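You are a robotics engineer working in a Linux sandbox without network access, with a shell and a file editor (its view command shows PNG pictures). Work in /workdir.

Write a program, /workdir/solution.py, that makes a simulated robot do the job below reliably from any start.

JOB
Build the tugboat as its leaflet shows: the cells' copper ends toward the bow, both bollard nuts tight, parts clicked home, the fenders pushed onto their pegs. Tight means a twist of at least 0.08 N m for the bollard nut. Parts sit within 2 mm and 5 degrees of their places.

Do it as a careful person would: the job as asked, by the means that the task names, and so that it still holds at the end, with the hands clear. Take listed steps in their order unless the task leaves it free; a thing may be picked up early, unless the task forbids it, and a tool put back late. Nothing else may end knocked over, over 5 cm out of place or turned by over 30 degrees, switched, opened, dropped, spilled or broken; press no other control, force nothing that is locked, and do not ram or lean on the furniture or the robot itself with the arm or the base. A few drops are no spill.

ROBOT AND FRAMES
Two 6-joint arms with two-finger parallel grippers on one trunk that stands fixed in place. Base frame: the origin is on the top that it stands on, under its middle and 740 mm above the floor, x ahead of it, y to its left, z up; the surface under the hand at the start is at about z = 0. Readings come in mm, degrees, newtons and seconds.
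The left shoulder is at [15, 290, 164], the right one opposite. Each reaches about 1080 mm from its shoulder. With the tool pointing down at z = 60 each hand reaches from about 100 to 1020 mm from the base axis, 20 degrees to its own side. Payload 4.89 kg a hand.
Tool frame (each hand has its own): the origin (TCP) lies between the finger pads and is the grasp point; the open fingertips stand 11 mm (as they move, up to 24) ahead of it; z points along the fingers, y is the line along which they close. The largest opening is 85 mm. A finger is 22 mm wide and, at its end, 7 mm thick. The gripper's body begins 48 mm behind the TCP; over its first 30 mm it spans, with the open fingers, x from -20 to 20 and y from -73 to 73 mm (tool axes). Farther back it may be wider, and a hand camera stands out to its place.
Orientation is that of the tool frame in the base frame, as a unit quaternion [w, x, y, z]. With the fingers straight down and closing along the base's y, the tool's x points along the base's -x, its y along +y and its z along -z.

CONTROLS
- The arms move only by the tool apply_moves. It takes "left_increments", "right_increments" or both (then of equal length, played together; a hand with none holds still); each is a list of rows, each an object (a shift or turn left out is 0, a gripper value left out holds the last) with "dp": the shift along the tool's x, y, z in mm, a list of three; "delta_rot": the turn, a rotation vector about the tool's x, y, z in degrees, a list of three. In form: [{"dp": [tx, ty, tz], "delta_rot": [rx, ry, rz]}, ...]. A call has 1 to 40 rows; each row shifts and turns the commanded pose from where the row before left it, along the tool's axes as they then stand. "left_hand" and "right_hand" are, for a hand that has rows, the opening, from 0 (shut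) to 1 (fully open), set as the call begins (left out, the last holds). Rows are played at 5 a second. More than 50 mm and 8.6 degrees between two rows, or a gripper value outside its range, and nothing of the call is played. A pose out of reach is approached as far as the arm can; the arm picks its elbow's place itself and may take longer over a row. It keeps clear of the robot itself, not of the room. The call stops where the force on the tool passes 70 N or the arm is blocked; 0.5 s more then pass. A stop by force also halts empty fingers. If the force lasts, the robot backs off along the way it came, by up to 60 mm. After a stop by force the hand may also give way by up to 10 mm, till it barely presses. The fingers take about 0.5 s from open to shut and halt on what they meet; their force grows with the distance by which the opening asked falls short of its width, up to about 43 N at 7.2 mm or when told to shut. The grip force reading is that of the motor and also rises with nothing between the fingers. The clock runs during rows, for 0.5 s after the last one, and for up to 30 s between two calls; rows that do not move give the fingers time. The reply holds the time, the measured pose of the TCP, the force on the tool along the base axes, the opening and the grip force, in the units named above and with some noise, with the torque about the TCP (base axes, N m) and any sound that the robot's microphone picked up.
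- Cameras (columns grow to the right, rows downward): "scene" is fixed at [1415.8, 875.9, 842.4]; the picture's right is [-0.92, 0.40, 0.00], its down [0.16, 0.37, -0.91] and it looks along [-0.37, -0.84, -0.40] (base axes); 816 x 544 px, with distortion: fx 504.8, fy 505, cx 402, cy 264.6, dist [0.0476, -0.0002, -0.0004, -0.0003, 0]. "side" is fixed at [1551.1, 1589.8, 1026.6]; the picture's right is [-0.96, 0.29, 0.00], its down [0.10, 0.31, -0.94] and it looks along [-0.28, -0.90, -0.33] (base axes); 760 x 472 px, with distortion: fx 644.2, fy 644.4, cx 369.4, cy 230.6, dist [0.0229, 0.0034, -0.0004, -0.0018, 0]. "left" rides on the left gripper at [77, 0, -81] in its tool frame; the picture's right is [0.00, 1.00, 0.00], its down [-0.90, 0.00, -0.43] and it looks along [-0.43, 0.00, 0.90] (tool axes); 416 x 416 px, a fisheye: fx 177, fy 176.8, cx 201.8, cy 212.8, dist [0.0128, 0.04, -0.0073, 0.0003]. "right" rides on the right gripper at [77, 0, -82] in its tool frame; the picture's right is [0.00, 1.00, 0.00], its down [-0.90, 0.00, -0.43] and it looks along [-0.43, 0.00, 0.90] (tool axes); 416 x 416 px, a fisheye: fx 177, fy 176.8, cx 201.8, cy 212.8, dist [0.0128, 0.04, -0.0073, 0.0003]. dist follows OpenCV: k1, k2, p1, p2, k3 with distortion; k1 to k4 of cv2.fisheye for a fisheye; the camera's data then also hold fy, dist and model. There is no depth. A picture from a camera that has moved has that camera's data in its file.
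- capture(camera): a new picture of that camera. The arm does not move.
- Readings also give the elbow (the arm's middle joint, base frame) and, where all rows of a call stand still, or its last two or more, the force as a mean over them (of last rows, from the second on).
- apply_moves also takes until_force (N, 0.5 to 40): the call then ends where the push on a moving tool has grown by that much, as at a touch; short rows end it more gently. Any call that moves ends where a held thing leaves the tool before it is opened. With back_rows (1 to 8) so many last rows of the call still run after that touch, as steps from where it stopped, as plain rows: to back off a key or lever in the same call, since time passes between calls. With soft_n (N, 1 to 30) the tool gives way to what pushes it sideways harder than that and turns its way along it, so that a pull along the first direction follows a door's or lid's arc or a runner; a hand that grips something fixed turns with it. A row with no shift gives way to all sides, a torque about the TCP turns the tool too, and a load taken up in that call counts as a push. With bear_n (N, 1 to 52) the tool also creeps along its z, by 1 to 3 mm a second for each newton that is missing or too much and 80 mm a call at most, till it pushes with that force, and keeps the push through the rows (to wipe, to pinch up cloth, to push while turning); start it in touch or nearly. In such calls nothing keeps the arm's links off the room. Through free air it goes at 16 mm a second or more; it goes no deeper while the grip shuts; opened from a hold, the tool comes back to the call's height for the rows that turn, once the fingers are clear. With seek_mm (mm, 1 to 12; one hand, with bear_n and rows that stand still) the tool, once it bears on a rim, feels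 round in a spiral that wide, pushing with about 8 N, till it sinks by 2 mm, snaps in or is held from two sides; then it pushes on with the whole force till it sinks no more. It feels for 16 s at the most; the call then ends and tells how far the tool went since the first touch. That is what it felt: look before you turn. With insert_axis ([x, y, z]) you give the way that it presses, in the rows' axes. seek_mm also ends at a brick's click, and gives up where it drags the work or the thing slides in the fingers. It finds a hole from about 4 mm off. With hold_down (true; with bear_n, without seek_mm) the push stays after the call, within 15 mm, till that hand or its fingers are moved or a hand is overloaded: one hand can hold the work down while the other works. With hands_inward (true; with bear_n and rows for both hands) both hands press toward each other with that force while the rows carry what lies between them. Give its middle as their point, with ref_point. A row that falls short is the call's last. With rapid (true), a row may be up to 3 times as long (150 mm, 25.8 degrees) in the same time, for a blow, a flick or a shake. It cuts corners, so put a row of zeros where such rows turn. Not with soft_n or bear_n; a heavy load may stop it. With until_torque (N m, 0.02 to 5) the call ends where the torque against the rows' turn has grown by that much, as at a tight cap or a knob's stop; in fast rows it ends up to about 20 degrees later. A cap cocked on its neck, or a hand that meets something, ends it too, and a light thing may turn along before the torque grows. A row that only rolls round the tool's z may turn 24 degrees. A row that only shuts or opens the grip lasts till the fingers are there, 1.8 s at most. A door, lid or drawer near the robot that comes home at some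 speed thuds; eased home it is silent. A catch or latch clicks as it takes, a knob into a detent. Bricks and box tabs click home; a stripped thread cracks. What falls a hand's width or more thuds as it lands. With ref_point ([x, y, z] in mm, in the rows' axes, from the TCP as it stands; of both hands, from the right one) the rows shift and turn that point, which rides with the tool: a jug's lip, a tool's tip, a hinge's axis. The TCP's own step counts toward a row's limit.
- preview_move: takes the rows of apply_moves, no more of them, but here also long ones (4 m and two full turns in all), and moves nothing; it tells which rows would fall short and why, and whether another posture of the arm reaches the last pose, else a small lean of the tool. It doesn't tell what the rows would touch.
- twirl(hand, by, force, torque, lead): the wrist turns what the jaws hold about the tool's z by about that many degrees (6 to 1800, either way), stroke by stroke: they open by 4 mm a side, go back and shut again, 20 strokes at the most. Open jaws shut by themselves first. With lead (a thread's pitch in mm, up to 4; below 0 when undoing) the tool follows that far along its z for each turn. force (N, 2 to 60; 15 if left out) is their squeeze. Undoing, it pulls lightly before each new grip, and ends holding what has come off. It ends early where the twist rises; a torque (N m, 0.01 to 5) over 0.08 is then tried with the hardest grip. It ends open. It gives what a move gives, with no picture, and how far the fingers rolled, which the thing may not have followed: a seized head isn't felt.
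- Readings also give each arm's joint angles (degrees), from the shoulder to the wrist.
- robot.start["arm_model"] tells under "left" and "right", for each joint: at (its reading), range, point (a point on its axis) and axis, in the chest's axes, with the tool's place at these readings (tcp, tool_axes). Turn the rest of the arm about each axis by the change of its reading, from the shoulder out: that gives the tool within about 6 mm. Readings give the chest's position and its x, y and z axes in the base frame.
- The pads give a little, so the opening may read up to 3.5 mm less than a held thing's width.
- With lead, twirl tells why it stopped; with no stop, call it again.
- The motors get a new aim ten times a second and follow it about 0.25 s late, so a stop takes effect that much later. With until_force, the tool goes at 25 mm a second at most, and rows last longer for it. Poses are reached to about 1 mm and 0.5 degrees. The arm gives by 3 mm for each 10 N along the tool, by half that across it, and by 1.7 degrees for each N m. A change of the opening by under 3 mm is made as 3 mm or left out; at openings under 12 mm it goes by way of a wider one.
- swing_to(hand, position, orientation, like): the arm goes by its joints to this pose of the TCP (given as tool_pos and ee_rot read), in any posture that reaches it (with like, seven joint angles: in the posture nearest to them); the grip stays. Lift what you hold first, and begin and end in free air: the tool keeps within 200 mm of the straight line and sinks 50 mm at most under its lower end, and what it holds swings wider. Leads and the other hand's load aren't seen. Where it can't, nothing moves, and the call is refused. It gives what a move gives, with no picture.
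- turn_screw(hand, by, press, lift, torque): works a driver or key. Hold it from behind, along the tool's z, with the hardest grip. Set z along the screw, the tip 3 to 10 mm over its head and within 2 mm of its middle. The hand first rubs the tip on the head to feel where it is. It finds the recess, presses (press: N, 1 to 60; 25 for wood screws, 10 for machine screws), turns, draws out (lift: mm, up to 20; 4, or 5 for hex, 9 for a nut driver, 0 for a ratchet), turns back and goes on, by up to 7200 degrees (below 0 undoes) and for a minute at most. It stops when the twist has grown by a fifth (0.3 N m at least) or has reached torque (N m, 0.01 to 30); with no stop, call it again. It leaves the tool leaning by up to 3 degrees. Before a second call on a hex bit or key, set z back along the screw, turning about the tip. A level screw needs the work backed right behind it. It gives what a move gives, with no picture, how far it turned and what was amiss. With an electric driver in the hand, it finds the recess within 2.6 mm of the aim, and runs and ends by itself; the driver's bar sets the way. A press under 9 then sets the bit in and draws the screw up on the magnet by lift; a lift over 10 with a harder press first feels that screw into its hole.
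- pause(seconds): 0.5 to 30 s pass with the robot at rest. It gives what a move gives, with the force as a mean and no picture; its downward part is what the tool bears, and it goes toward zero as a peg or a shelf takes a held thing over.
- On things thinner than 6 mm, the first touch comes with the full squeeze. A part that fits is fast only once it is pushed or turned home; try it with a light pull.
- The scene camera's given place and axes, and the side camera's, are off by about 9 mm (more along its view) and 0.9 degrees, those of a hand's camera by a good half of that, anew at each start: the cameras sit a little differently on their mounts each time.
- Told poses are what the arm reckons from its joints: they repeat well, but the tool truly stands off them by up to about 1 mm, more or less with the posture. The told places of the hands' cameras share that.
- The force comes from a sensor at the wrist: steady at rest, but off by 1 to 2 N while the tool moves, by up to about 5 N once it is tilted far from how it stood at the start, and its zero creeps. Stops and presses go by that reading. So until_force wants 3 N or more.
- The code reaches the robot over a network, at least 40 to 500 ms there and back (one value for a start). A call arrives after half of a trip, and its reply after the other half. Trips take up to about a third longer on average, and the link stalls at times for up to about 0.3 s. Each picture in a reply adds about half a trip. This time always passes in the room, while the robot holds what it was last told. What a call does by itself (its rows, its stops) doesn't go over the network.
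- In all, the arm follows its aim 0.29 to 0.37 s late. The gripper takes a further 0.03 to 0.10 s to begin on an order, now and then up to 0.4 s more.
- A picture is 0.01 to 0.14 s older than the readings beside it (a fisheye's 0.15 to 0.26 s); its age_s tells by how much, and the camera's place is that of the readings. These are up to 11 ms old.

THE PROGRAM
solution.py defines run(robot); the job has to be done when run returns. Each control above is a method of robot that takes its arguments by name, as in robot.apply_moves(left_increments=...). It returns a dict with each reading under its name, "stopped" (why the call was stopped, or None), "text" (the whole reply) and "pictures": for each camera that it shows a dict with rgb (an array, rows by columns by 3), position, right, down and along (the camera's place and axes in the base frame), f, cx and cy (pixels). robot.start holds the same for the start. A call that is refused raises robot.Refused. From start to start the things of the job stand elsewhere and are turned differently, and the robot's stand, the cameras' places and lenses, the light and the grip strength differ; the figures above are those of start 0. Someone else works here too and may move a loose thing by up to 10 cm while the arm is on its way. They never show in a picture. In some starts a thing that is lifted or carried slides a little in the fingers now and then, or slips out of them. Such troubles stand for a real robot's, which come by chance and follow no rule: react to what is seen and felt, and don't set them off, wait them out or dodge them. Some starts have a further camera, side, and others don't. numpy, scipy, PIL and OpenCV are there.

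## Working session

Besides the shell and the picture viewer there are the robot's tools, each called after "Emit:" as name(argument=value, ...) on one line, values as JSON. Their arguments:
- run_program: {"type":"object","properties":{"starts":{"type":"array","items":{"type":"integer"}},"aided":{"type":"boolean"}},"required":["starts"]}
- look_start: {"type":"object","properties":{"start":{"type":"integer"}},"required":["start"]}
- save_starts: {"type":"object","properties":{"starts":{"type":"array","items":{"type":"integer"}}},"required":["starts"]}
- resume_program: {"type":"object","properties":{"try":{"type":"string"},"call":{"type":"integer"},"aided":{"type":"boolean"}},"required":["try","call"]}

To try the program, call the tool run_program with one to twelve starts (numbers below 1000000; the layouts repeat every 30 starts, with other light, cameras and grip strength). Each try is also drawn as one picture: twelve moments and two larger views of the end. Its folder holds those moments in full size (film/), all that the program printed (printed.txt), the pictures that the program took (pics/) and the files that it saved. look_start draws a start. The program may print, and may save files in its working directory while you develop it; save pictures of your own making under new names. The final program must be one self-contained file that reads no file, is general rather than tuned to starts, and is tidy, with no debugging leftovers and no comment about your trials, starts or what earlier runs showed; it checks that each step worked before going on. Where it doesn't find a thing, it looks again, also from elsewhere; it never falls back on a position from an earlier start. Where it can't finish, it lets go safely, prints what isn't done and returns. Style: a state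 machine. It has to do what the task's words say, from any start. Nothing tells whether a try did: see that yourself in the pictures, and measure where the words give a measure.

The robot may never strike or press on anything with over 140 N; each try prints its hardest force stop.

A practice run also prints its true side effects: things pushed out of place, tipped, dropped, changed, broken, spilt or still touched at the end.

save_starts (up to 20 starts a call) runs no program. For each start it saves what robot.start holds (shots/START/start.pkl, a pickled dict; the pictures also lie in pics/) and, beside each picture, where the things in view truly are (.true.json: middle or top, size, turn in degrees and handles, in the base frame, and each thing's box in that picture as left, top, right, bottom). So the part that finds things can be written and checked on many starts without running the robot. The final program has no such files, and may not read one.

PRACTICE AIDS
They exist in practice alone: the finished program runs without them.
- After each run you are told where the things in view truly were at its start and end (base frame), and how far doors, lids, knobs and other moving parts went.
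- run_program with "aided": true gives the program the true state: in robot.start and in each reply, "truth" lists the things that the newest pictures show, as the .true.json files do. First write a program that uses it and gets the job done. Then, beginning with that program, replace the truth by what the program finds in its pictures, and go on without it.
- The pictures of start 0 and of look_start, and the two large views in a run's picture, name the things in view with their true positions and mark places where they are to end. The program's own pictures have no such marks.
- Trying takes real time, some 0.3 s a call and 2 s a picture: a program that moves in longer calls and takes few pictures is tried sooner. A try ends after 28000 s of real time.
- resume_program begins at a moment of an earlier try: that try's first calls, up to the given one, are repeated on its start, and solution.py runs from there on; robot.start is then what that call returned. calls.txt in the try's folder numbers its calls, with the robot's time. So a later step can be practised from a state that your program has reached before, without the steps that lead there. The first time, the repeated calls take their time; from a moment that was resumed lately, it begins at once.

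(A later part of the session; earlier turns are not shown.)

```bash
cd /workdir; cat src/50_arm.py src/60_shop.py
```

```text
# ---------------------------------------------------------------------------------------------
# The arms
# ---------------------------------------------------------------------------------------------

UPPER_ARM, FOREARM, WRIST_LINK, WRIST_BACK, SIDESTEP = 425.0, 392.0, 100.0, 242.0, 134.0
GIVE = 0.27
DOWN = turn(EY, 180)
HAND_BALLS = np.array([(0, 0, -190, 42), (0, 0, -150, 42), (0, 0, -110, 45), (75, 0, -102, 28),
                       (-40, 0, -100, 27), (0, 40, -75, 36), (0, -40, -75, 36), (0, 0, -10, 40)], float)


class Trouble(Exception):
    """A step did not go as it should."""


class Slipped(Trouble):
    """A hand has lost what it held."""


class Strayed(Trouble):
    """The boat is not where it was."""


def stance(point, yaw, tilt=0.0, seen_at=(0, 0, 0)):
    """A pose of the tool that has a point at a place of its own frame. Tilt lowers the camera."""
    return shift(*point) @ turn(EZ, yaw) @ turn(EY, -tilt) @ DOWN @ shift(*-np.array(seen_at, float))


def slant(tool):
    return angle(tool[:3, 2], -EZ)


def way_in(tool):
    """The steepest way down that keeps to the plane of the pads."""
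    return unit(tool[2, 1] * tool[:3, 1] - EZ)


def gap(shape, pose, others, limit):
    """How far a placed shape is from other (shape, pose) pairs, if that is under the limit."""
    least, corners = limit, carry(pose, shape.corners)
    low, high = corners.min(0) - limit, corners.max(0) + limit
    for other, place in others:
        theirs = carry(place, other.corners)
        if (theirs.min(0) < high).all() and (theirs.max(0) > low).all():
            points = carry(inverse(pose) @ place, other.cloud)
            near = ((points > shape.corners.min(0) - limit) & (points < shape.corners.max(0) + limit)).all(1)
            least = min(least, shape.distance(points[near]).min(initial=limit))
            near = ((corners > theirs.min(0) - limit) & (corners < theirs.max(0) + limit)).all(1)
            least = min(least, other.distance(carry(inverse(place), corners[near])).min(initial=limit))
    return least


class Hand:
    """One arm with its gripper and camera, and its latest readings."""

    def __init__(self, name, side, start):
        self.name, self.side, self.camera = name, side, Camera()
        self.base = np.add(start["arm_model"][name]["point"][0], start["chest position"])
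        self.load = self.grasp = None
        self.read(start)

    def read(self, reply):
        w, *xyz = reply[f"{self.name}_ee_rot"]
        self.pose = shift(*reply[f"{self.name}_tool_pos"])
        self.pose[:3, :3] = Rotation.from_quat([*xyz, w]).as_matrix()
        self.opening = reply[f"{self.name}_grip_width"]
        self.force = np.array(reply[f"{self.name}_contact_force"])

    def posture(self, tool, spare=8.0):
        """The wrist's roll and balls that cover the arm at a pose, or None where it has no reach to spare."""
        wrist = tool[:3, 3] - WRIST_BACK * tool[:3, 2] - self.base
        if np.hypot(*wrist[:2]) < 2 * SIDESTEP:
            return None
        swing = np.arctan2(wrist[1], wrist[0]) + self.side * np.arcsin(SIDESTEP / np.hypot(*wrist[:2]))
        ahead, left = np.array([np.cos(swing), np.sin(swing), 0]), np.array([-np.sin(swing), np.cos(swing), 0])
        link = np.cross(tool[:3, 2], left)
        knuckle = wrist - WRIST_LINK * unit(link)
        reach = np.hypot(knuckle @ ahead, knuckle[2])
        if np.linalg.norm(link) < 0.45 or not 200 < reach < UPPER_ARM + FOREARM - spare:
            return None
        lift = np.arctan2(knuckle[2], knuckle @ ahead) + np.arccos(
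            (reach ** 2 + UPPER_ARM ** 2 - FOREARM ** 2) / (2 * reach * UPPER_ARM))
        elbow, inward = UPPER_ARM * (np.cos(lift) * ahead + np.sin(lift) * EZ), -self.side * SIDESTEP * left
        limbs = ((0.7 * inward, 1.18 * inward, 66, 3), (1.03 * inward, 1.03 * inward + elbow, 66, 18),
                 (1.1 * inward + elbow, elbow, 58, 3), (elbow, knuckle - inward, 40, 10),
                 (knuckle - 1.1 * inward, knuckle + 0.1 * inward, 48, 5),
                 (1.1 * knuckle - 0.1 * wrist, 1.1 * wrist - 0.1 * knuckle, 47, 4))
        balls = [np.linspace([*(self.base + a), r], [*(self.base + b), r], n) for a, b, r, n in limbs]
        balls.append(np.column_stack([carry(tool, HAND_BALLS[:, :3]), HAND_BALLS[:, 3]]))
        return heading([-tool[:3, 0] @ link, -tool[:3, 1] @ link]), np.concatenate(balls)

    def line(self, start, goal, step, turning=8.0):
        """Poses on the straight way between two, rolled the way that the wrist's range allows."""
        swing = unit(np.cross(start[:3, 2], goal[:3, 2])) * angle(start[:3, 2], goal[:3, 2])
        twist = spin(inverse(turn(swing, 1) @ start) @ goal)[2]

        def at(share):
            pose = turn(swing, share) @ start @ turn(EZ, twist * share)
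            pose[:3, 3] = start[:3, 3] + share * (goal - start)[:3, 3]
            return pose

        rolls = [posture[0] for posture in map(self.posture, map(at, np.linspace(0, 1, 5))) if posture]
        if rolls:
            twist += np.unwrap(rolls, period=360)[-1] - rolls[-1]
        count = max(np.linalg.norm((goal - start)[:3, 3]) / step, np.hypot(np.linalg.norm(swing), twist) / turning)
        return [at(share) for share in np.linspace(0, 1, int(count) + 2)[1:]]


class Body:
    """The robot's moves, and the room that they need."""

    def __init__(self, robot):
        self.robot = robot
        self.left, self.right = Hand("left", 1, robot.start), Hand("right", -1, robot.start)
        self.hands = self.left, self.right
        self.clicked = False

    def other(self, hand):
        return self.right if hand is self.left else self.left

    def note(self, reply):
        for hand in self.hands:
            hand.read(reply)
        self.clicked |= any(sound in str(reply.get("heard")) for sound in ("snap", "click"))
        for hand in self.hands:
            if hand.load and ("left the tool" in (reply["stopped"] or "") or hand.opening < 0.7 * hand.grasp.width - 2.5):
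                raise Slipped(f"the {hand.load.kind.name} slipped out of the fingers")
        return reply["stopped"]

    def play(self, hand, path, opening=None, **options):
        """Lead a hand through poses. Returns why it was stopped, or None."""
        steps = [inverse(a) @ b for a, b in zip([hand.pose] + path, path)]
        rows = [{"dp": np.round(s[:3, 3], 4).tolist(), "delta_rot": np.round(spin(s), 4).tolist()} for s in steps]
        if opening is not None:
            options[f"{hand.name}_hand"] = float(np.clip(opening / WIDEST, 0, 1))
        for first in range(0, len(rows), 40):
            options[f"{hand.name}_increments"] = rows[first:first + 40]
            stopped = self.note(self.robot.apply_moves(**options))
            if stopped:
                return stopped
        return None

    def still(self, hand, rows=1, opening=None, **options):
        return self.play(hand, [hand.pose] * rows, opening, **options)

    def go(self, hand, path, opening=None):
        stopped = self.play(hand, path + path[-1:], opening)
        if stopped or np.linalg.norm((hand.pose - path[-1])[:3, 3]) > 20:
            raise Trouble(stopped or f"the {hand.name} hand fell short")

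    def settle(self, hand, goal, within=0.3):
        """Get to a nearby pose as exactly as the arm can."""
        for _ in range(4):
            if np.linalg.norm((hand.pose - goal)[:3, 3]) < within and abs(spin(inverse(goal) @ hand.pose)).max() < 0.7 * within:
                break
            self.go(hand, hand.line(hand.pose, goal, 15))

    def lift(self, hand, by):
        """Draw a hand straight up, also from where it bears on something."""
        goal = raised(hand.pose, by)
        for _ in range(2):
            if goal[2, 3] - hand.pose[2, 3] > 3:
                self.play(hand, hand.line(hand.pose, goal, 8) + [goal])

    def feel(self, hand, goal, force=4.0):
        """Go slowly toward a pose. Returns whether something was met on the way."""
        return bool(self.play(hand, hand.line(hand.pose, goal, 4, 2), until_force=force))

    def bear(self, hand, way, force, **options):
        """Push a way with a force."""
        axis = np.round(way @ hand.pose[:3, :3], 4).tolist()
        return self.still(hand, 12, bear_n=force, insert_axis=axis, **options)

    def ease(self, hand, way, zero):
        """Take a push off again, so that the arm doesn't spring when the fingers open."""
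        for _ in range(3):
            push = (zero - hand.force) @ way
            if push > 6:
                goal = shift(*-GIVE * push * way) @ hand.pose
                self.play(hand, hand.line(hand.pose, goal, 4) + [goal])

    def snap(self, hand):
        picture = self.robot.capture(camera=hand.name)["pictures"][hand.name]
        return View(picture, hand.camera, hand.pose, hand.opening)

# ---------------------------------------------------------------------------------------------
# What is known to be on the bench, and getting about over it
# ---------------------------------------------------------------------------------------------

CRUISE, FARTHEST_ACROSS = 62.0, 270.0
LENS = (77, 0, -81)


def from_board(points):
    """How far points of the leaflet's frame are from its board."""
    local = carry(turn(EY, 30), points - (-77.5, 0, 135))
    return np.linalg.norm(np.maximum(np.abs(local) - (3, 210, 150), 0), axis=1)


class Shop(Body):
    """The robot among the things that it has seen."""

    def __init__(self, robot):
        super().__init__(robot)
        self.boat = None
        self.fixtures = {}
        self.loose = []

    def others(self, *without):
        things = [self.boat, *self.fixtures.values(), *self.loose]
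        return [thing.placed for thing in things if thing and thing not in without]

    def arm_gap(self, hand, tool, caution=1.0, slid=0.0):
        """How far the arm, but for the fingers, keeps from the leaflet slid so far. Minus infinity out of reach."""
        posture = hand.posture(tool, 10 + 35 * caution)
        if posture is None or abs(posture[0]) > 175 - 10 * caution or hand.side * tool[1, 3] < -FARTHEST_ACROSS:
            return -np.inf
        if LEAFLET not in self.fixtures:
            return np.inf
        centres, radii = posture[1][:, :3], posture[1][:, 3]
        arm = slice(-len(HAND_BALLS))
        by_boat = np.linalg.norm((centres - self.boat.pose[:3, 3])[:, :2], axis=1) < 120
        if (centres[:, 2] - radii < np.where(by_boat, self.boat.kind.shape.corners[:, 2].max() + 25, 60))[arm].any():
            return -np.inf
        return (from_board(carry(inverse(self.fixtures[LEAFLET].pose), centres) - slid * EY) - radii)[:-1].min()

    def apart(self, hand, tool, theirs):
        """How far the arms keep from each other with their tools at these poses."""
        postures = hand.posture(tool), self.other(hand).posture(theirs)
        if None in postures:
            return np.inf
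        (_, a), (_, b) = postures
        return (cdist(a[:, :3], b[:, :3]) - a[:, 3:] - b[:, 3]).min()

    def free_way(self, hand, start, goal, opening):
        """The corners of a way up, across and down to a pose, or None. A part is carried as low as can be."""
        shapes = [(gripper(round(opening)), np.eye(4))] + ([hand.load.placed] if hand.load else [])
        floor, others = CRUISE * (np.linalg.norm((goal - start)[:2, 3]) > 70 and not hand.load), self.others()
        allowed = min(5.0, *(self.arm_gap(hand, tool, 0) - 3 for tool in (start, goal)))

        def clear(tool):
            return (self.arm_gap(hand, tool, 0.1) > allowed and self.apart(hand, tool, self.other(hand).pose) > 8
                    and all(carry(tool @ place, shape.corners)[:, 2].min() > floor
                            and gap(shape, tool @ place, others, 14) > 12 for shape, place in shapes))

        for level in min(start[2, 3], goal[2, 3]) + np.arange(0, 450, 15):
            up, over = (raised(pose, max(level - pose[2, 3], 0)) for pose in (start, goal))
            if clear(up) and clear(over) and all(map(clear, hand.line(up, over, 30))):
                return [up, over, goal]
        return None

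    def travel(self, hand, goal, opening=None):
        """Go to a pose by a free way, if need be by way of the hand's own side of the bench."""
        wide = hand.opening if opening is None else opening
        ways = [self.free_way(hand, hand.pose, goal, wide)]
        if None in ways:
            via = stance((470, hand.side * 220, 300), 0)
            ways = [self.free_way(hand, hand.pose, via, wide), self.free_way(hand, via, goal, wide)]
        if None in ways:
            raise Trouble(f"no free way for the {hand.name} hand")
        step = 30 if hand.load else 45
        for up, over, end in ways:
            if up[2, 3] > hand.pose[2, 3] + 1:
                self.go(hand, hand.line(hand.pose, up, step))
            down = [over] + hand.line(over, end, step) if over[2, 3] > end[2, 3] + 1 else []
            self.go(hand, hand.line(hand.pose, over, step) + down, opening)

    def home(self, hand, slid=0.0):
        """The arm's room and the pose as far to its own side as the leaflet allows, also when slid so far."""
        homes = [stance((x, hand.side * y, z), 0) for x, y, z in (
            (480, 500, 300), (500, 440, 380), (520, 390, 460), (540, 350, 520), (520, 310, 540))]
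        rooms = [min(self.arm_gap(hand, home), self.arm_gap(hand, home, slid=slid), 25) for home in homes]
        return max(rooms), homes[np.argmax(rooms)]

    def park(self, hand, slid=0.0):
        _, home = self.home(hand, slid)
        if np.linalg.norm((hand.pose - home)[:3, 3]) > 10:
            self.travel(hand, home)

    def vantage(self, hand, point, tool, others):
        """A pose to look at a point from: the one given, or that leant or raised to where there is room."""
        leans = [turn(EZ, 0)] + [turn(axis, by) for by in (10, 20, 30)
                                 for axis in (-EY, hand.side * EX, unit(hand.side * EX - EY))]
        for height, lean in itertools.product((0, 30, 70), leans):
            leant = shift(*point + height * EZ) @ lean @ shift(*-point) @ tool
            eye = carry(leant, LENS)
            if self.arm_gap(hand, leant) > 10 and gap(gripper(WIDEST), leant, self.others(), 14) > 12 and (
                    sight(eye, unit(point - eye)[None], others)[0][0] > np.linalg.norm(point - eye) - 8):
                return leant
        return None

    def look(self, hand, aims, past=()):
        """Pictures from such poses as there is room for, with a free sight past some things.

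        An aim holds the arguments of stance.
        """
        self.park(self.other(hand))
        views = []
        for aim in aims:
            tool = self.vantage(hand, np.array(aim[0], float), stance(*aim), past)
            if tool is not None:
                self.travel(hand, tool, WIDEST)
                views.append(self.snap(hand))
        return views
```

```bash
cd /workdir; grep -n "" runs/027_start68/trace.txt | awk -F: '/== 3|== 4/{p=1} p' | head -90 | cut -c1-230
```

```text
89:== 3 winch call 332 t727
90:  examine>pick v95 cpu5 winch [548.6  76.1  18.7] up [-1.0, 0.0, -0.07] dtrue [-0.6  0.9  0.3] tilt 94
91:    feel6 l at [558.4  68.   35.1] F[-1.2  0.9  1.2] w42.1  
92:    grip 0 -> w30.0 at [559.   67.8  35.3] F[-1.2  0.8  1.6]
93:  pick>route v98 cpu1 l tilt 49 yaw -39 load [-3.9  0.  20.6] ry [166.   0. -69.]
94:    feel3.5 l at [558.   84.8  34.9] F[ 0.8 -3.1  0.9] w30.0  
95:  lay_down>examine v99 cpu1 
96:  examine>pick v99 cpu5 winch [558.6  66.9  21.6] up [0.0, -0.0, 1.0] dtrue [-0.6  0.1  0.4] tilt 0
97:    feel6 l at [558.8  66.2  38.2] F[0.4 0.8 0.6] w42.4  
98:    grip 0 -> w30.0 at [558.8  66.3  38.2] F[0.3 0.9 0.5]
99:  pick>route v102 cpu1 l tilt 0 yaw -90 load [ 0.1  0.  16.6] ry [180.   0.   0.]
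100:  DROP winch at [510.4 221.4 105.4] boat frame [-26.6  45.   96.4]
101:  align TROUBLE Slipped('let go for a test') t803 v103
102:  recover>hunt v103 cpu0 
103:  hunt>examine v103 cpu2 winch [581.6 113.2  21.3] up [-0.0, 0.01, -1.0] dtrue [-0.6  0.8  0.7] tilt 180
104:  examine>pick v107 cpu5 winch [581.3 113.7  21.5] up [0.0, -0.0, -1.0] dtrue [-0.3  0.3  0.5] tilt 180
105:    feel6 l at [589.1 102.7  38.3] F[-1.3  2.1  1.4] w32.1  
106:    grip 0 -> w20.0 at [588.8 102.6  38.6] F[-1.   1.6  1.1]
107:  pick>route v110 cpu1 l tilt 52 yaw -56 load [-5.1  0.  21.4] ry [ 41. -41. -83.]
108:  DROP winch at [580.8  96.5  58.2] boat frame [ 29.1 177.   49.2]
109:  lay_down TROUBLE Slipped('let go for a test') t859 v111
110:  recover>hunt v111 cpu0 
111:  hunt>examine v111 cpu2 winch [599.9  95.6  21.6] up [0.01, 0.01, -1.0] dtrue [0.1 0.4 0.4] tilt 180
112:  examine>pick v115 cpu5 winch [600.1  95.6  21.5] up [-0.0, -0.0, -1.0] dtrue [-0.1  0.4  0.5] tilt 180
113:    feel6 l at [612.5  93.4  39.1] F[-0.9 -0.4  1.6] w32.4  
114:    grip 0 -> w20.0 at [612.6  93.4  39.2] F[-0.6 -0.4  2.1]
115:  pick>route v118 cpu1 l tilt 53 yaw -9 load [-6.   0.  21.3] ry [ 41. -41. -83.]
116:    feel3.5 l at [557.7  85.4  37. ] F[0.8 0.7 0.3] w20.0  
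117:  lay_down>examine v119 cpu2 
118:  examine>pick v119 cpu5 winch [576.1  85.   24. ] up [0.0, -1.0, 0.0] dtrue [-0.1  1.   0. ] tilt 90
119:    feel6 l at [585.5  85.1  38.8] F[-0.6 -0.8  1.3] w31.6  
120:    grip 0 -> w20.0 at [585.3  85.   39. ] F[ 0.  -0.3  1.1]
121:  pick>route v122 cpu1 l tilt 37 yaw -0 load [-1.8  0.  17.6] ry [-96. -96.  47.]
122:    feel3.5 l at [588.2  92.3  33.8] F[ 0.1 -1.5  1.3] w20.0  
123:  lay_down>examine v123 cpu1 
124:  examine>pick v123 cpu6 winch [576.6  84.6  21.6] up [-0.0, -0.0, 1.0] dtrue [-0.6  0.4  0.4] tilt 0
125:    feel6 l at [575.7  84.4  38.2] F[0.7 0.6 0.4] w42.1  
126:    grip 0 -> w30.0 at [575.8  84.4  38.2] F[0.5 0.6 0.6]
127:  pick>route v126 cpu1 l tilt 0 yaw 120 load [ 0.   0.  16.6] ry [180.   0.   0.]
128:  align>insert v127 cpu1 l tilt 0 yaw -128 load [ 0.  -0.  16.6] slip 0.06/0.27 [-0.5  0.  -0.3] [ 0.   1.2 -0. ] boat [458.7 228.3] -127.4 dtrue [-0.4  0.  -0. ]
129:    feel4.0 l err [-0.  -0.4 -3.1] F[0.2 0.8 1. ] w30.0  
130:    bear30.0 l err [-1.2  1.  -4. ] F[-4.5  3.4 29.2] w30.0  
131:    ease l err [-1.1  0.9 -3.7] F[ 0.7  2.2 11.5] w30.0  
132:    ease l err [-0.6  0.4 -3.4] F[1.8 1.8 4.1] w30.0  
133:    bear50.0 l err [-2.2  1.5 -6.1] F[-6.8  3.  49.7] w30.0  {'heard': 'snap'}
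134:    ease l err [-2.2  1.6 -6.1] F[ 2.4  3.8 16.5] w30.0  
135:    ease l err [-1.3  0.3 -5.6] F[1.9 1.8 4.5] w30.0  
136:  insert>check v129 cpu0 
137:  check>judge v129 cpu1 off [-0.2  0.1 -2. ] 0.28 free [-2.6  0.1 -5.3] ang 5 0.51 boat [458.7 226. ] -127.0 true [-3.  -0.5 -5.4]
138:  examine>pick v131 cpu6 winch [495.3 274.3  62.4] up [-0.07, -0.05, 1.0] dtrue [-0.3  0.7 -0.4] tilt 5
139:    feel6 l at [494.6 276.5  83.2] F[0.1 0.4 0.9] w42.4  
140:    grip 0 -> w30.0 at [495.6 276.3  83.4] F[0.7 0.9 0.6]
141:  pick>route v134 cpu1 l tilt 5 yaw 53 load [ 0.3  0.  21.1] ry [180.   0.  -0.]
142:  align TROUBLE Strayed('the boat is not where it was') t1060 v135
143:  seek_boat TROUBLE Strayed('the boat is nowhere to be seen') t1068 v136
144:  seek_boat TROUBLE Strayed('the boat is nowhere to be seen') t1078 v139
145:  seek_boat TROUBLE Strayed('the boat is nowhere to be seen') t1087 v142
146:  seek_boat TROUBLE Strayed('the boat is nowhere to be seen') t1096 v145
147:  seek_boat TROUBLE Strayed('the boat is nowhere to be seen') t1106 v148
148:  seek_boat TROUBLE Strayed('the boat is nowhere to be seen') t1114 v151
149:  seek_boat TROUBLE Strayed('the boat is nowhere to be seen') t1124 v154
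150:  seek_boat TROUBLE Strayed('the boat is nowhere to be seen') t1133 v157
151:  GAVEUP winch
152:    feel3.5 l at [560.4  85.3  79.6] F[-1.6  2.4  5.1] w30.0 row 2 (left hand): TOUCH {'heard': 'pop'}
153:  lay_down>examine v160 cpu1 
154:  set_down>None v160 cpu1 
155:== 3 cabin call 557 t1146
156:  examine>hunt v160 cpu2 cabin [338.7 135.5  27.6] up [-0.03, -0.99, -0.1] dtrue [-86.7 202.5  -7.6] tilt 0
157:  hunt>examine v163 cpu15 cabin [252.5 336.9  20.3] up [-0.01, 0.0, 1.0] dtrue [-0.5  1.1 -0.3] tilt 0
158:  examine>pick v167 cpu4 cabin [252.3 337.7  20. ] up [0.0, 0.0, 1.0] dtrue [-0.3  0.3  0. ] tilt 0
159:    feel6 l at [255.4 335.4  28.3] F[-0.2  1.1  1.6] w68.0  
160:    grip 0 -> w55.9 at [255.4 335.4  28.4] F[-0.3  1.4  1.6]
161:  pick>route v169 cpu0 l tilt 22 yaw -30 load [0.1 0.  9.1] ry [177.   0.  35.]
162:  DROP cabin at [399.3  32.3 104.4] boat frame [190.3  69.3  95.4]
163:  lay_down TROUBLE Slipped('let go for a test') t1214 v170
164:  recover>hunt v170 cpu0 
165:  hunt>examine v170 cpu2 cabin [370.7  94.2  27.4] up [-0.0, 0.01, 1.0] dtrue [-0.7 -0.2  1.6] tilt 0
166:  examine>pick v174 cpu6 cabin [370.8  93.8  28.6] up [0.0, -0.0, 1.0] dtrue [-0.8  0.2  0.4] tilt 0
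167:    feel6 l at [371.   93.4  36.6] F[0.2 0.5 1.2] w68.3  
168:    grip 0 -> w55.9 at [370.5  94.5  37.7] F[0.5 0.3 0.9]
169:  pick>route v177 cpu0 l tilt 0 yaw 48 load [0.1 0.  9.1] ry [180.   0.   0.]
170:  align TROUBLE Strayed('the boat is not where it was') t1269 v178
171:  seek_boat>route v179 cpu3 
172:  align>insert v182 cpu1 l tilt 0 yaw 29 load [ 0.1 -0.   9.1] slip 0.02/0.53 [-0.6 -0.   1.2] [ 0.   0.1 -0. ] boat [508.1  56.5] -150.6 dtrue [ 0.5  0.  -0.6]
173:    feel4.0 l err [-0.2 -0.5  1.8] F[0.5 0.5 1.4] w55.9 row 5 (left hand): TOUCH 
174:    bear30.0 l err [-0.9  0.5  1.5] F[-5.2  4.5 29.1] w55.9  
175:    ease l err [-1.   0.5  1.6] F[ 0.9  0.3 11. ] w55.9  
176:    ease l err [-0.7  0.   1.7] F[1.2 0.2 4.1] w55.9  
177:    bear50.0 l err [-1.   0.9 -0.2] F[-8.7  5.8 50.6] w55.9  {'heard': 'snap'}
178:    ease l err [-1.   0.8 -0.1] F[ 2.8 -0.9 17.3] w55.9  
```

```bash
cd /workdir; sed -n 1,88p runs/027_start68/trace.txt | cut -c1-210; cat tmp/full.py
```

```text
  wake>find_hull v0 cpu0 
  find_hull>calibrate v0 cpu10 
  calibrate>survey v4 cpu11 leaflet [ 328.4 -114.4] -0.9
  survey>choose v18 cpu35 
== 0 deck call 77 t122
  examine>pick v35 cpu4 deck [ 611.2 -111.8   26.2] up [-0.0, -0.0, 1.0] dtrue [-1.2  1.8 -0.2] tilt 0
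    feel6 r at [ 610.7 -112.2   45.3] F[ 0.1 -0.5  0.8] w60.5  
    grip 0 -> w48.1 at [ 610.5 -112.2   46.4] F[-0.1  0.1  0.4]
  pick>route v38 cpu0 r tilt 0 yaw -89 load [-0.1  0.  20.2] ry [180.   0.   0.]
  align>insert v39 cpu3 r tilt 1 yaw -89 load [-0.1 -0.  20.2] slip 0.01/0.76 [-0. -0.  0.] [ 0.  -0.1  0. ] boat [ 460.6 -110.2] 90.5 dtrue [ 2.7 -0.3  0. ]
    feel4.0 r err [ 0.7 -0.3 13.8] F[ 0.1 -0.1  1. ] w48.1 row 3 (right hand): TOUCH 
    bear30.0 r err [ 0.7 -0.7 13.7] F[-5.4 -0.4 27.9] w48.1  
    ease r err [ 1.  -1.4 13.9] F[-1.4  1.7 11.3] w48.1  
    ease r err [ 0.5 -1.2 13.9] F[0.2 0.9 4.1] w48.1  
    bear30.0seek r err [-0.2  0.4 -0.1] F[-0.5 -0.6  2.7] w48.1 row 12 (right hand): it sank and bears again, or is held from two sides; the commanded pose is now the measured one {'the right tool went since th
    bear50.0 r err [-0.2 -0.3 -0.5] F[-11.   -5.2  48.6] w48.1  
    ease r err [ 0.  -0.4 -0.5] F[-0.5 -0.5 17.2] w48.1  
    ease r err [-0.4 -0.3 -0.4] F[0.  1.3 4.5] w48.1  
  insert>check v41 cpu0 
  check>judge v41 cpu1 off [-0.   0.  -0.1] 0.96 free [-0.2 -0.  -0.1] ang 0 0.96 boat [ 461.7 -109.9] 90.0 true [ 1.7  0.7 -0.3]
    feel4.0 r at [ 461.7 -111.4   89.2] F[-0.2 -0.2  1.5] w0.0 row 7 (right hand): TOUCH 
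    bear50.0 r at [ 462.4 -111.1   88.9] F[-11.   -5.2  49.4] w0.0  
  press>check v43 cpu0 
  check>judge v43 cpu1 off [-0.1  0.  -0.3] 0.97 free [-0.2 -0.  -0.2] ang 0 0.97 boat [ 461.8 -109.9] 90.0 true [ 1.6  0.8 -0.3]
== 1 bow nut call 125 t242
  examine>pick v45 cpu4 nut [691.2 172.2   8.4] up [-0.0, -0.0, 1.0] dtrue [-0.2 -0.2  0.6] tilt 0
    feel6 l at [691.5 172.   28.2] F[ 0.2 -0.3  0.3] w31.6  
    grip 0 -> w18.9 at [691.6 173.   28.3] F[-0.2 -0.2 -0.8]
  pick>route v48 cpu1 l tilt 0 yaw -5 load [ 0.4  0.  19.9] ry [180.   0.  -0.]
  DROP nut at [461.3 -16.   83. ] boat frame [93.9 -0.2 73.6]
  align TROUBLE Slipped('let go for a test') t292 v49
  recover>hunt v50 cpu0 
  hunt>examine v50 cpu14 nut [461.7 -15.3  67.7] up [0.04, -0.0, 1.0] dtrue [-0.7  0.3  1.3] tilt 0
  examine>pick v54 cpu5 nut [461.5 -15.3  67.9] up [-0.03, -0.04, 1.0] dtrue [-0.5  0.3  1.1] tilt 0
    feel6 r at [462.3 -14.   88.7] F[ 0.3 -0.4  0.8] w31.6  
    grip 0 -> w18.9 at [463.1 -13.1  88.7] F[ 0.2 -0.2 -0.3]
  pick>route v57 cpu1 r tilt 3 yaw 44 load [ 0.9  0.  20.9] ry [  -0. -180.   -0.]
  DROP nut at [454.  -37.4  82.6] boat frame [94.3 -0.3 73.3]
  align TROUBLE Slipped('let go for a test') t362 v58
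  recover>hunt v59 cpu0 
  hunt>examine v59 cpu3 nut [468.8 -30.7  67.4] up [0.09, -0.1, 0.99] dtrue [-1.8  0.7  0.6] tilt 0
  examine>pick v63 cpu4 nut [468.6 -30.3  68.1] up [0.03, -0.02, 1.0] dtrue [-1.6  0.3 -0.1] tilt 0
    feel6 r at [467.7 -29.9  88.7] F[-0.1 -0.4  0. ] w31.3  
    grip 0 -> w18.9 at [467.7 -29.8  88.9] F[0.  0.1 0.6]
  pick>route v66 cpu1 r tilt 3 yaw 8 load [-0.4  0.  20.9] ry [180.   0.  -0.]
  align>insert v67 cpu1 r tilt 0 yaw -110 load [-0.4 -0.  20.9] slip 0.05/0.44 [-0.2 -0.   1.4] [-0.  -3.3 -0. ] boat [420.2  58.9] 100.9 dtrue [ 0.8 -0.3 -0.2]
    feel4.0 r err [0.4 0.  8.2] F[0.1 1.1 1.3] w18.9 row 4 (right hand): TOUCH 
    bear5 r err [ 0.3 -0.3  8. ] F[-0.1  0.3  3.7] w18.9  
    bear8seek r err [-0.3  1.8  4.1] F[-0.9 -5.9  8.3] w18.9  {'the right tool went since the first touch': [-1.9, -0.3, -3.2]}
    ease r err [0.6 1.7 4.6] F[-0.4 -4.1  4.7] w18.9  
    ease r err [1.1 1.6 4.9] F[ 0.9 -1.6  1.4] w18.9  
  insert>start_nut v69 cpu0 
    twirl r err [0.1 2.1 3. ] F[0.4 0.  0.4] w28.1  {'fingers rolled': 450.0, 'strokes': 4}
  start_nut>tighten v69 cpu0 
== 2 stern nut call 222 t486
  examine>pick v69 cpu4 nut [599.3  67.3  17.4] up [-0.0, -0.0, 1.0] dtrue [-1.3 -0.3  0.6] tilt 0
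    feel6 l at [598.3  65.7  38.2] F[ 0.5 -0.1  0.9] w31.6  
    grip 0 -> w18.9 at [597.6  66.   37.9] F[ 0.2 -0.1  0. ]
  pick>route v72 cpu1 l tilt 0 yaw 129 load [ 0.3  0.  20.5] ry [180.   0.  -0.]
    go l at [439.6 -41.  148.4] F[0.7 0.  0.4] w27.5  {'heard': 'thud'}
  DROP nut at [439.4 -41.2 127.8] boat frame [-101.9   -0.   118.5]
  align TROUBLE Slipped('let go for a test') t531 v73
  recover>hunt v73 cpu0 
  hunt>examine v73 cpu1 nut [559.1 -13.5  16.5] up [0.01, -0.01, 1.0] dtrue [0.9 0.5 1.5] tilt 84
  examine>pick v77 cpu4 nut [560.1 -12.8  18.3] up [-1.0, -0.0, 0.05] dtrue [-0.1 -0.2 -0.3] tilt 84
    feel6 l at [559.8 -29.9  35.6] F[-1.4  2.1  0.8] w31.6  
    grip 0 -> w18.9 at [559.9 -30.   35.8] F[-1.6  2.1  1.2]
  pick>route v80 cpu1 l tilt 50 yaw -90 load [-2.5  0.  24.1] ry [  -0. -143.   -0.]
    feel3.5 l at [545.5  11.7  37.4] F[ 0.5 -2.1  0.2] w18.9  
  lay_down>examine v81 cpu1 
  examine>pick v81 cpu4 nut [545.5  -6.   17.4] up [-0.0, 0.0, 1.0] dtrue [-0.5 -0.   0.6] tilt 0
    feel6 r at [546.4  -6.1  38.3] F[ 0.  -0.3  0.7] w31.3  
    grip 0 -> w18.9 at [546.5  -6.1  38.5] F[-0.3  0.   1.1]
  pick>route v84 cpu1 r tilt 0 yaw -82 load [ 0.3  0.  21.1] ry [180.   0.  -0.]
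  align TROUBLE Strayed('the boat is not where it was') t615 v85
  seek_boat>route v86 cpu3 
    feel3.5 r at [426.6 -11.   38.3] F[-0.3 -0.4  1.1] w18.9 row 6 (right hand): TOUCH 
  lay_down>examine v89 cpu1 
  examine>pick v89 cpu3 nut [426.8 -10.7  17.4] up [0.0, 0.0, 1.0] dtrue [-0.8 -0.3  0.6] tilt 0
    feel6 l at [426.9 -10.7  38. ] F[0.5 0.8 0.6] w30.5  
    grip 0 -> w18.9 at [426.9 -10.8  38.2] F[0.2 0.2 1. ]
  pick>route v92 cpu1 l tilt 0 yaw -121 load [-0.3  0.  20.8] ry [180.   0.   0.]
  align>insert v93 cpu1 l tilt 0 yaw -128 load [-0.3  0.  20.8] slip 0.05/0.11 [-0.2  0.  -0.3] [ 0.   9.7 -0. ] boat [458.6 227.8] -127.7 dtrue [ 0.2 -0.  -0.1]
    feel4.0 l err [ 0.6 -0.3 -0.3] F[ 0.  -0.5 -1.3] w18.9 row 5 (left hand): TOUCH 
    bear5 l err [-1.2 -0.3 -3.8] F[0.5 2.5 4.8] w18.9  
  insert>start_nut v95 cpu0 
    twirl l err [ 0.6 -0.3 -1.2] F[0.3 0.2 0. ] w28.9  {'fingers rolled': 450.0, 'strokes': 4}
  start_nut>tighten v95 cpu0 
exec(open('tmp/lib.py').read())
d=sys.argv[1];ims=[]
for i in sys.argv[2:]:
    v=run_views(d,f'{int(i):03d}*')[0];st=v.state;reorder(st)
    print(v.name,'boat',st['boat'][:2,3],round(heading(st['boat'][:2,0]),1),'tool',v.tool[:3,3],[(t['centre'],t['yaw']) for t in v.truth or [] if 'deck' in t['name']])
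    im=overlay(v,[(boat_with(SEATS[:st['done']]).shape,st['boat'])] if os.environ.get('O') else [],1);cv2.putText(im,v.name,(2,12),0,0.42,(255,255,0),1,cv2.LINE_AA);ims.append(im)
sheet(ims,min(len(ims),int(os.environ.get('C',4))),'tmp/a.png')
```

```bash
cd /workdir; for s in 63 67 68 70; do echo "=== $s"; grep -nE "^==|DROP|GAVEUP|thud|hunt>|survey>" runs/027_start$s/trace.txt | cut -c1-170 | awk '/^[0-9]+:==/{h=$0; buf=""; n=0; next} {buf=buf "\n" $0; n++} /GAVEUP/{print h; print substr(buf,1,900); print "..."}'; done
```

```text
=== 63
221:== 6 wheelhouse call 944 t1822

222:  GAVEUP wheelhouse
...
=== 67
89:== 2 stern nut call 439 t867

91:  hunt>examine v168 cpu13 nut [514.4  16.5  12.5] up [-0.98, 0.14, 0.14] dtrue [-53.4 116.5  55.5] tilt 0
92:  GAVEUP stern nut
...
126:== 3 cabin call 542 t1102

131:  DROP cabin at [455.4  77.2 131.5] boat frame [ 39.8   5.8 122.4]
134:  hunt>examine v200 cpu2 cabin [435.3 252.2  30.3] up [-0.03, -0.0, 1.0] dtrue [ 0.7 -4.2 -2.3] tilt 176
307:  GAVEUP cabin
...
330:== 4 forward port fender call 1071 t2350

335:  DROP fender at [ 409.9 -184.4   96.5] boat frame [-225.    52.    87.4]
338:  hunt>examine v315 cpu1 fender [ 353.3 -187.3   13.7] up [-1.0, -0.02, 0.0] dtrue [-0.3  1.3  0.3] tilt 90
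366:  GAVEUP forward port fender
...
=== 68
89:== 3 winch call 332 t727

100:  DROP winch at [510.4 221.4 105.4] boat frame [-26.6  45.   96.4]
103:  hunt>examine v103 cpu2 winch [581.6 113.2  21.3] up [-0.0, 0.01, -1.0] dtrue [-0.6  0.8  0.7] tilt 180
108:  DROP winch at [580.8  96.5  58.2] boat frame [ 29.1 177.   49.2]
111:  hunt>examine v111 cpu2 winch [599.9  95.6  21.6] up [0.01, 0.01, -1.0] dtrue [0.1 0.4 0.4] tilt 180
151:  GAVEUP winch
...
211:== 4 smokestack call 860 t1721

212:  GAVEUP smokestack
...
=== 70
100:== 4 cabin call 330 t727

105:  DROP cabin at [460.8  -0.7 138.2] boat frame [ 12.5  -0.4 128.9]
108:  hunt>examine v98 cpu19 cabin [355.   62.5  29.1] up [-0.01, -0.03, 1.0] dtrue [-4.  -0.5 -0.1] tilt 160
230:  GAVEUP cabin
...
```

```bash
cd /workdir; sed -n 205,222p runs/027_start63/trace.txt | cut -c1-190; echo; sed -n 62,93p runs/027_start67/trace.txt | cut -c1-190; echo; sed -n 195,213p runs/027_start68/trace.txt | cut -c1-190; echo; grep -n "smokestack" runs/027_start70/trace.txt | cut -c1-190 | head
```

```text
  recover>hunt v191 cpu0 
  hunt>choose v191 cpu40 wheelhouse [584.5 155.5  26. ] up [-0.0, -0.0, 1.0] dtrue [ 706.5  100.5 -743. ] tilt 0
== 6 wheelhouse call 744 t1461
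  survey>choose v195 cpu110 
== 6 wheelhouse call 782 t1528
  survey>choose v213 cpu103 
== 6 wheelhouse call 820 t1597
    feel4.0 r at [ 264.4 -300.1  136. ] F[ 3.2 -1.6 -0.1] w0.0  
    feel25 r at [ 255.7 -210.7  137.2] F[ 3.1 -2.1 -0.1] w0.0  
  make_room>choose v231 cpu1 leaflet [295.   12.3] 5.5
== 6 wheelhouse call 830 t1651
  survey>choose v233 cpu93 
== 6 wheelhouse call 867 t1685
  survey>choose v251 cpu85 
== 6 wheelhouse call 905 t1752
  survey>choose v269 cpu75 
== 6 wheelhouse call 944 t1822
  GAVEUP wheelhouse

  pick>route v82 cpu0 l tilt 50 yaw 1 load [-2.3  0.  24. ] ry [  -0. -142.   -0.]
    go l at [675.  339.   66.9] F[2.5 0.1 1.3] w27.5  {'heard': 'thud'}
  DROP nut at [661.1 334.3  47.5] boat frame [ 296.4 -201.    38.4]
  lay_down TROUBLE Slipped('let go for a test') t522 v83
  recover>hunt v83 cpu0 
  hunt>examine v83 cpu10 nut [528.5 217.9  20. ] up [-0.93, -0.15, 0.33] dtrue [-67.5 -84.9  48. ] tilt 0
  examine>hunt v87 cpu2 motor [530.9 204.6  15.1] up [-0.05, -1.0, 0.03] dtrue [-166.9 -493.6   -2.1] tilt 31
  hunt>choose v89 cpu11 motor [530.9 204.6  15.1] up [-0.05, -1.0, 0.03] dtrue [-166.9 -493.6   -2.1] tilt 31
== 2 stern nut call 283 t557
  survey>choose v93 cpu90 
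== 2 stern nut call 320 t609
    feel4.0 r at [ 256.1 -246.2  136.1] F[ 0.6  0.2 -0.3] w0.0  
    feel25 r at [ 256.  -210.4  136.5] F[ 0.2 -0.9 -0.4] w0.0  
  make_room>choose v111 cpu1 leaflet [328.    6.9] -1.6
== 2 stern nut call 329 t657
  examine>hunt v113 cpu3 stack ring [ 698.9 -238.4    7.4] up [0.1, -0.07, 0.99]
  hunt>examine v116 cpu11 nut [ 684.6 -234.9    6.9] up [-0.99, -0.09, -0.11] dtrue [-223.6  367.9   61.1] tilt 0
  examine>hunt v120 cpu3 stack ring [ 699.2 -239.2    6.8] up [0.05, -0.05, 1.0]
  hunt>examine v123 cpu9 nut [ 684.6 -235.6    4.2] up [-0.99, -0.01, -0.14] dtrue [-223.6  368.6   63.8] tilt 0
  examine>hunt v127 cpu2 stack ring [ 693.9 -234.     5.1] up [-0.99, 0.1, 0.06]
  hunt>examine v130 cpu11 nut [ 684.6 -235.7    5.3] up [-0.99, -0.02, -0.14] dtrue [-223.6  368.7   62.7] tilt 0
  examine>hunt v134 cpu2 stack ring [ 693.7 -234.     5.2] up [-0.99, 0.11, 0.05]
  hunt>examine v137 cpu9 nut [ 630.1 -280.9   -5.5] up [-0.05, 0.09, 0.99] dtrue [-169.1  413.9   73.5] tilt 0
  examine>hunt v141 cpu2 stack ring [ 625.1 -273.5   10. ] up [-0.96, 0.27, 0.09]
  hunt>choose v144 cpu12 stack ring [ 625.1 -273.5   10. ] up [-0.96, 0.27, 0.09]
== 2 stern nut call 402 t814
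  survey>choose v148 cpu93 
== 2 stern nut call 439 t867
  examine>hunt v166 cpu2 stack ring [515.9  -7.2  25. ] up [-0.95, -0.31, 0.01]
  hunt>examine v168 cpu13 nut [514.4  16.5  12.5] up [-0.98, 0.14, 0.14] dtrue [-53.4 116.5  55.5] tilt 0
  GAVEUP stern nut
  set_down>None v172 cpu0 

  examine>hunt v200 cpu1 smokestack [596.9  91.8  21.3] up [-0.98, 0.17, 0.12] dtrue [-190.9  536.2 -739.3] tilt 180
  hunt>choose v203 cpu12 smokestack [596.9  91.8  21.3] up [-0.98, 0.17, 0.12] dtrue [-190.9  536.2 -739.3] tilt 180
== 4 smokestack call 706 t1436
   LEANT ['the right upper arm leant on something, up to 6 N '] 1483.7 [480.5, 501.2, 299.1] [421.2, -429.7, 106.0]
    go l at [480.5 501.2 299.1] F[0.7 0.  0.2] w85.3  {'the right upper arm leant on something, up to 6 N': ''}
  survey>choose v207 cpu73 
== 4 smokestack call 743 t1487
  survey>choose v225 cpu113 
== 4 smokestack call 776 t1556
    feel4.0 r at [ 257.  -350.6  135.9] F[-1.5  1.3  1.5] w0.0  
    feel25 r at [ 259.4 -223.8  136.8] F[-1.8  0.4  1.2] w0.0  
  make_room>choose v241 cpu1 leaflet [297.7  -3.7] 3.9
== 4 smokestack call 786 t1612
  survey>choose v243 cpu87 
== 4 smokestack call 823 t1652
  survey>choose v261 cpu95 
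== 4 smokestack call 860 t1721
  GAVEUP smokestack
  set_down>None v279 cpu0 
```

```bash
cd /workdir; sed -n 199,204p runs/027_start63/trace.txt | cut -c1-190; echo; sed -n 186,195p runs/027_start68/trace.txt | cut -c1-190; echo; tail -30 runs/027_start70/trace.txt | cut -c1-190 | head -5; grep -h DROP runs/027_start*/trace.txt | awk '{print $2}' | sort | uniq -c
```

```text
    grip 0 -> w42.0 at [584.6 156.2  39.8] F[-0.5  1.1 -0.5]
  pick>route v190 cpu1 l tilt 0 yaw -0 load [ 0.2  0.  13.8] ry [180.   0.  -1.]
    go l at [463.7  25.4 173.9] F[ 0.   1.3 -0.4] w50.8  {'heard': 'thud, thud'}
    go l at [463.4  24.5 173.8] F[-0.2  1.   0.3] w0.0  {'heard': 'thud'}
  DROP wheelhouse at [463.4  24.6 160. ] boat frame [ 30.6   0.4 151. ]
  align TROUBLE Slipped('let go for a test') t1449 v191

    grip 0 -> w25.7 at [621.9 192.5  43. ] F[-0.4  1.9  1.3]
  pick>route v189 cpu8 l tilt 36 yaw -66 load [-6.3  0.  21.8] ry [161.   0. -80.]
  DROP smokestack at [420.4 151.3  81.3] boat frame [  30.7 -126.2   72.3]
  lay_down TROUBLE Slipped('let go for a test') t1367 v190
    go l at [438.9 161.8 129.3] F[ 0.1 -2.   0.4] w0.0  {'heard': 'thud'}
  recover>hunt v190 cpu0 
  hunt>examine v190 cpu10 smokestack [456.6 -13.6  26.4] up [-1.0, 0.02, -0.01] dtrue [ -50.6  641.6 -744.4] tilt 180
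  examine>hunt v194 cpu1 smokestack [483.5 -37.4  21.8] up [-0.86, -0.51, 0.0] dtrue [ -77.5  665.4 -739.8] tilt 180
  hunt>examine v196 cpu10 smokestack [612.2 106.4  26.8] up [-0.99, -0.16, 0.05] dtrue [-206.2  521.6 -744.8] tilt 180
  examine>hunt v200 cpu1 smokestack [596.9  91.8  21.3] up [-0.98, 0.17, 0.12] dtrue [-190.9  536.2 -739.3] tilt 180

  check>judge v185 cpu1 off [-0.1 -1.4 -0.1] 0.63 free [-0.5 -1.2 -1.5] ang 5 0.68 boat [466.8 -21. ] 88.8 true [-0.8 -1.4 -0.3]
== 5 forward port fender call 785 t1817
  examine>pick v187 cpu3 fender [ 460.9 -267.6   27.1] up [-0.99, 0.12, -0.02] dtrue [-0.9  0.6 -0.1] tilt 90
    feel6 l at [ 461.  -267.6   46.6] F[0.7 0.7 1.3] w40.5  
    grip 0 -> w23.2 at [ 461.  -267.6   47. ] F[0.4 0.8 2.2]
      7 cabin
     15 cell
      6 deck
     13 fender
      6 mast
     12 motor
     20 nut
      6 roof
     13 slug
      8 smokestack
      7 stack
      8 wheelhouse
     14 winch
```

```bash
cd /workdir; grep -hE "slipped out|Slipped\('the" runs/02[2-6]_start*/trace.txt | cut -c1-140 | wc -l; for d in runs/02[2-6]_start*; do grep -nE -A3 "Slipped\('the" $d/trace.txt | grep -E "Slipped|hunt>|check>" | cut -c1-150 | sed "s|^|$(basename $d) |"; done
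```

```text
12
022_start32 79:  align TROUBLE Slipped('the cell slipped out of the fingers') t505 v76
022_start32 81-  hunt>examine v76 cpu1 cell [ 524.5 -288.    16.3] up [-0.99, 0.13, 0.0] dtrue [ 0.5  1.  -0.3] tilt 153
022_start32 87:  align TROUBLE Slipped('the cell slipped out of the fingers') t547 v85
022_start32 89-  hunt>examine v85 cpu1 cell [ 552.3 -212.    16. ] up [-1.0, 0.0, 0.01] dtrue [-0.3  1.  -0. ] tilt 125
022_start45 206:  align TROUBLE Slipped('the cabin slipped out of the fingers') t1579 v175
022_start45 208-  hunt>examine v175 cpu2 cabin [380.9 115.8  29. ] up [-0.0, -0.0, 1.0] dtrue [ 0.1 -0.8  0. ] tilt 0
022_start45 235:  lay_down TROUBLE Slipped('the smokestack slipped out of the fingers') t1731 v197
022_start45 238-  hunt>choose v197 cpu1 smokestack [ 597.9 -214.6   22.2] up [-1.0, -0.0, -0.0] dtrue [ 546.1 -364.4 -749.2] tilt 90
022_start47 10:  pick TROUBLE Slipped('the slug slipped out of the fingers') t164 v39
022_start47 12-  hunt>examine v41 cpu1 slug [ 501.9 -278.6   19.7] up [-0.02, 0.0, 1.0] dtrue [-0.9  0.6  0.3] tilt 0
025_start40 227:  align TROUBLE Slipped('the stack ring slipped out of the fingers') t1746 v168
025_start40 229-  hunt>examine v168 cpu1 stack ring [515.9 215.2  14.3] up [-0.0, -0.01, 1.0]
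025_start50 284:  align TROUBLE Slipped('the fender slipped out of the fingers') t1921 v228
025_start50 286-  hunt>examine v228 cpu1 fender [ 406.2 -124.4   22.9] up [-1.0, -0.01, 0.0] dtrue [ 0.8 -0.6  0.1] tilt 90
025_start52 37:  pick TROUBLE Slipped('the slug slipped out of the fingers') t342 v54
025_start52 39-  hunt>examine v56 cpu1 slug [ 663.3 -315.    19.5] up [-0.01, -0.0, 1.0] dtrue [ 0.7 -1.   0.5] tilt 0
025_start52 296:  insert TROUBLE Slipped('the fender slipped out of the fingers') t2066 v244
026_start35 93:  align TROUBLE Slipped('the motor slipped out of the fingers') t616 v89
026_start35 95-  hunt>examine v90 cpu5 motor [ 306.  -155.6    7.9] up [0.1, -0.35, 0.93] dtrue [154.   70.6  23.1] tilt 7
026_start46 190:  align TROUBLE Slipped('the smokestack slipped out of the fingers') t1382 v138
026_start46 192-  hunt>examine v138 cpu1 smokestack [571.2 169.6  22.3] up [-1.0, -0.01, 0.0] dtrue [ 0.8  0.4 -0.3] tilt 90
026_start54 114:  align TROUBLE Slipped('the nut slipped out of the fingers') t724 v98
026_start54 116-  hunt>examine v98 cpu3 nut [623.7 262.3  16.3] up [0.0, 0.0, 1.0] dtrue [ 0.3 -0.3  1.7] tilt 0
```

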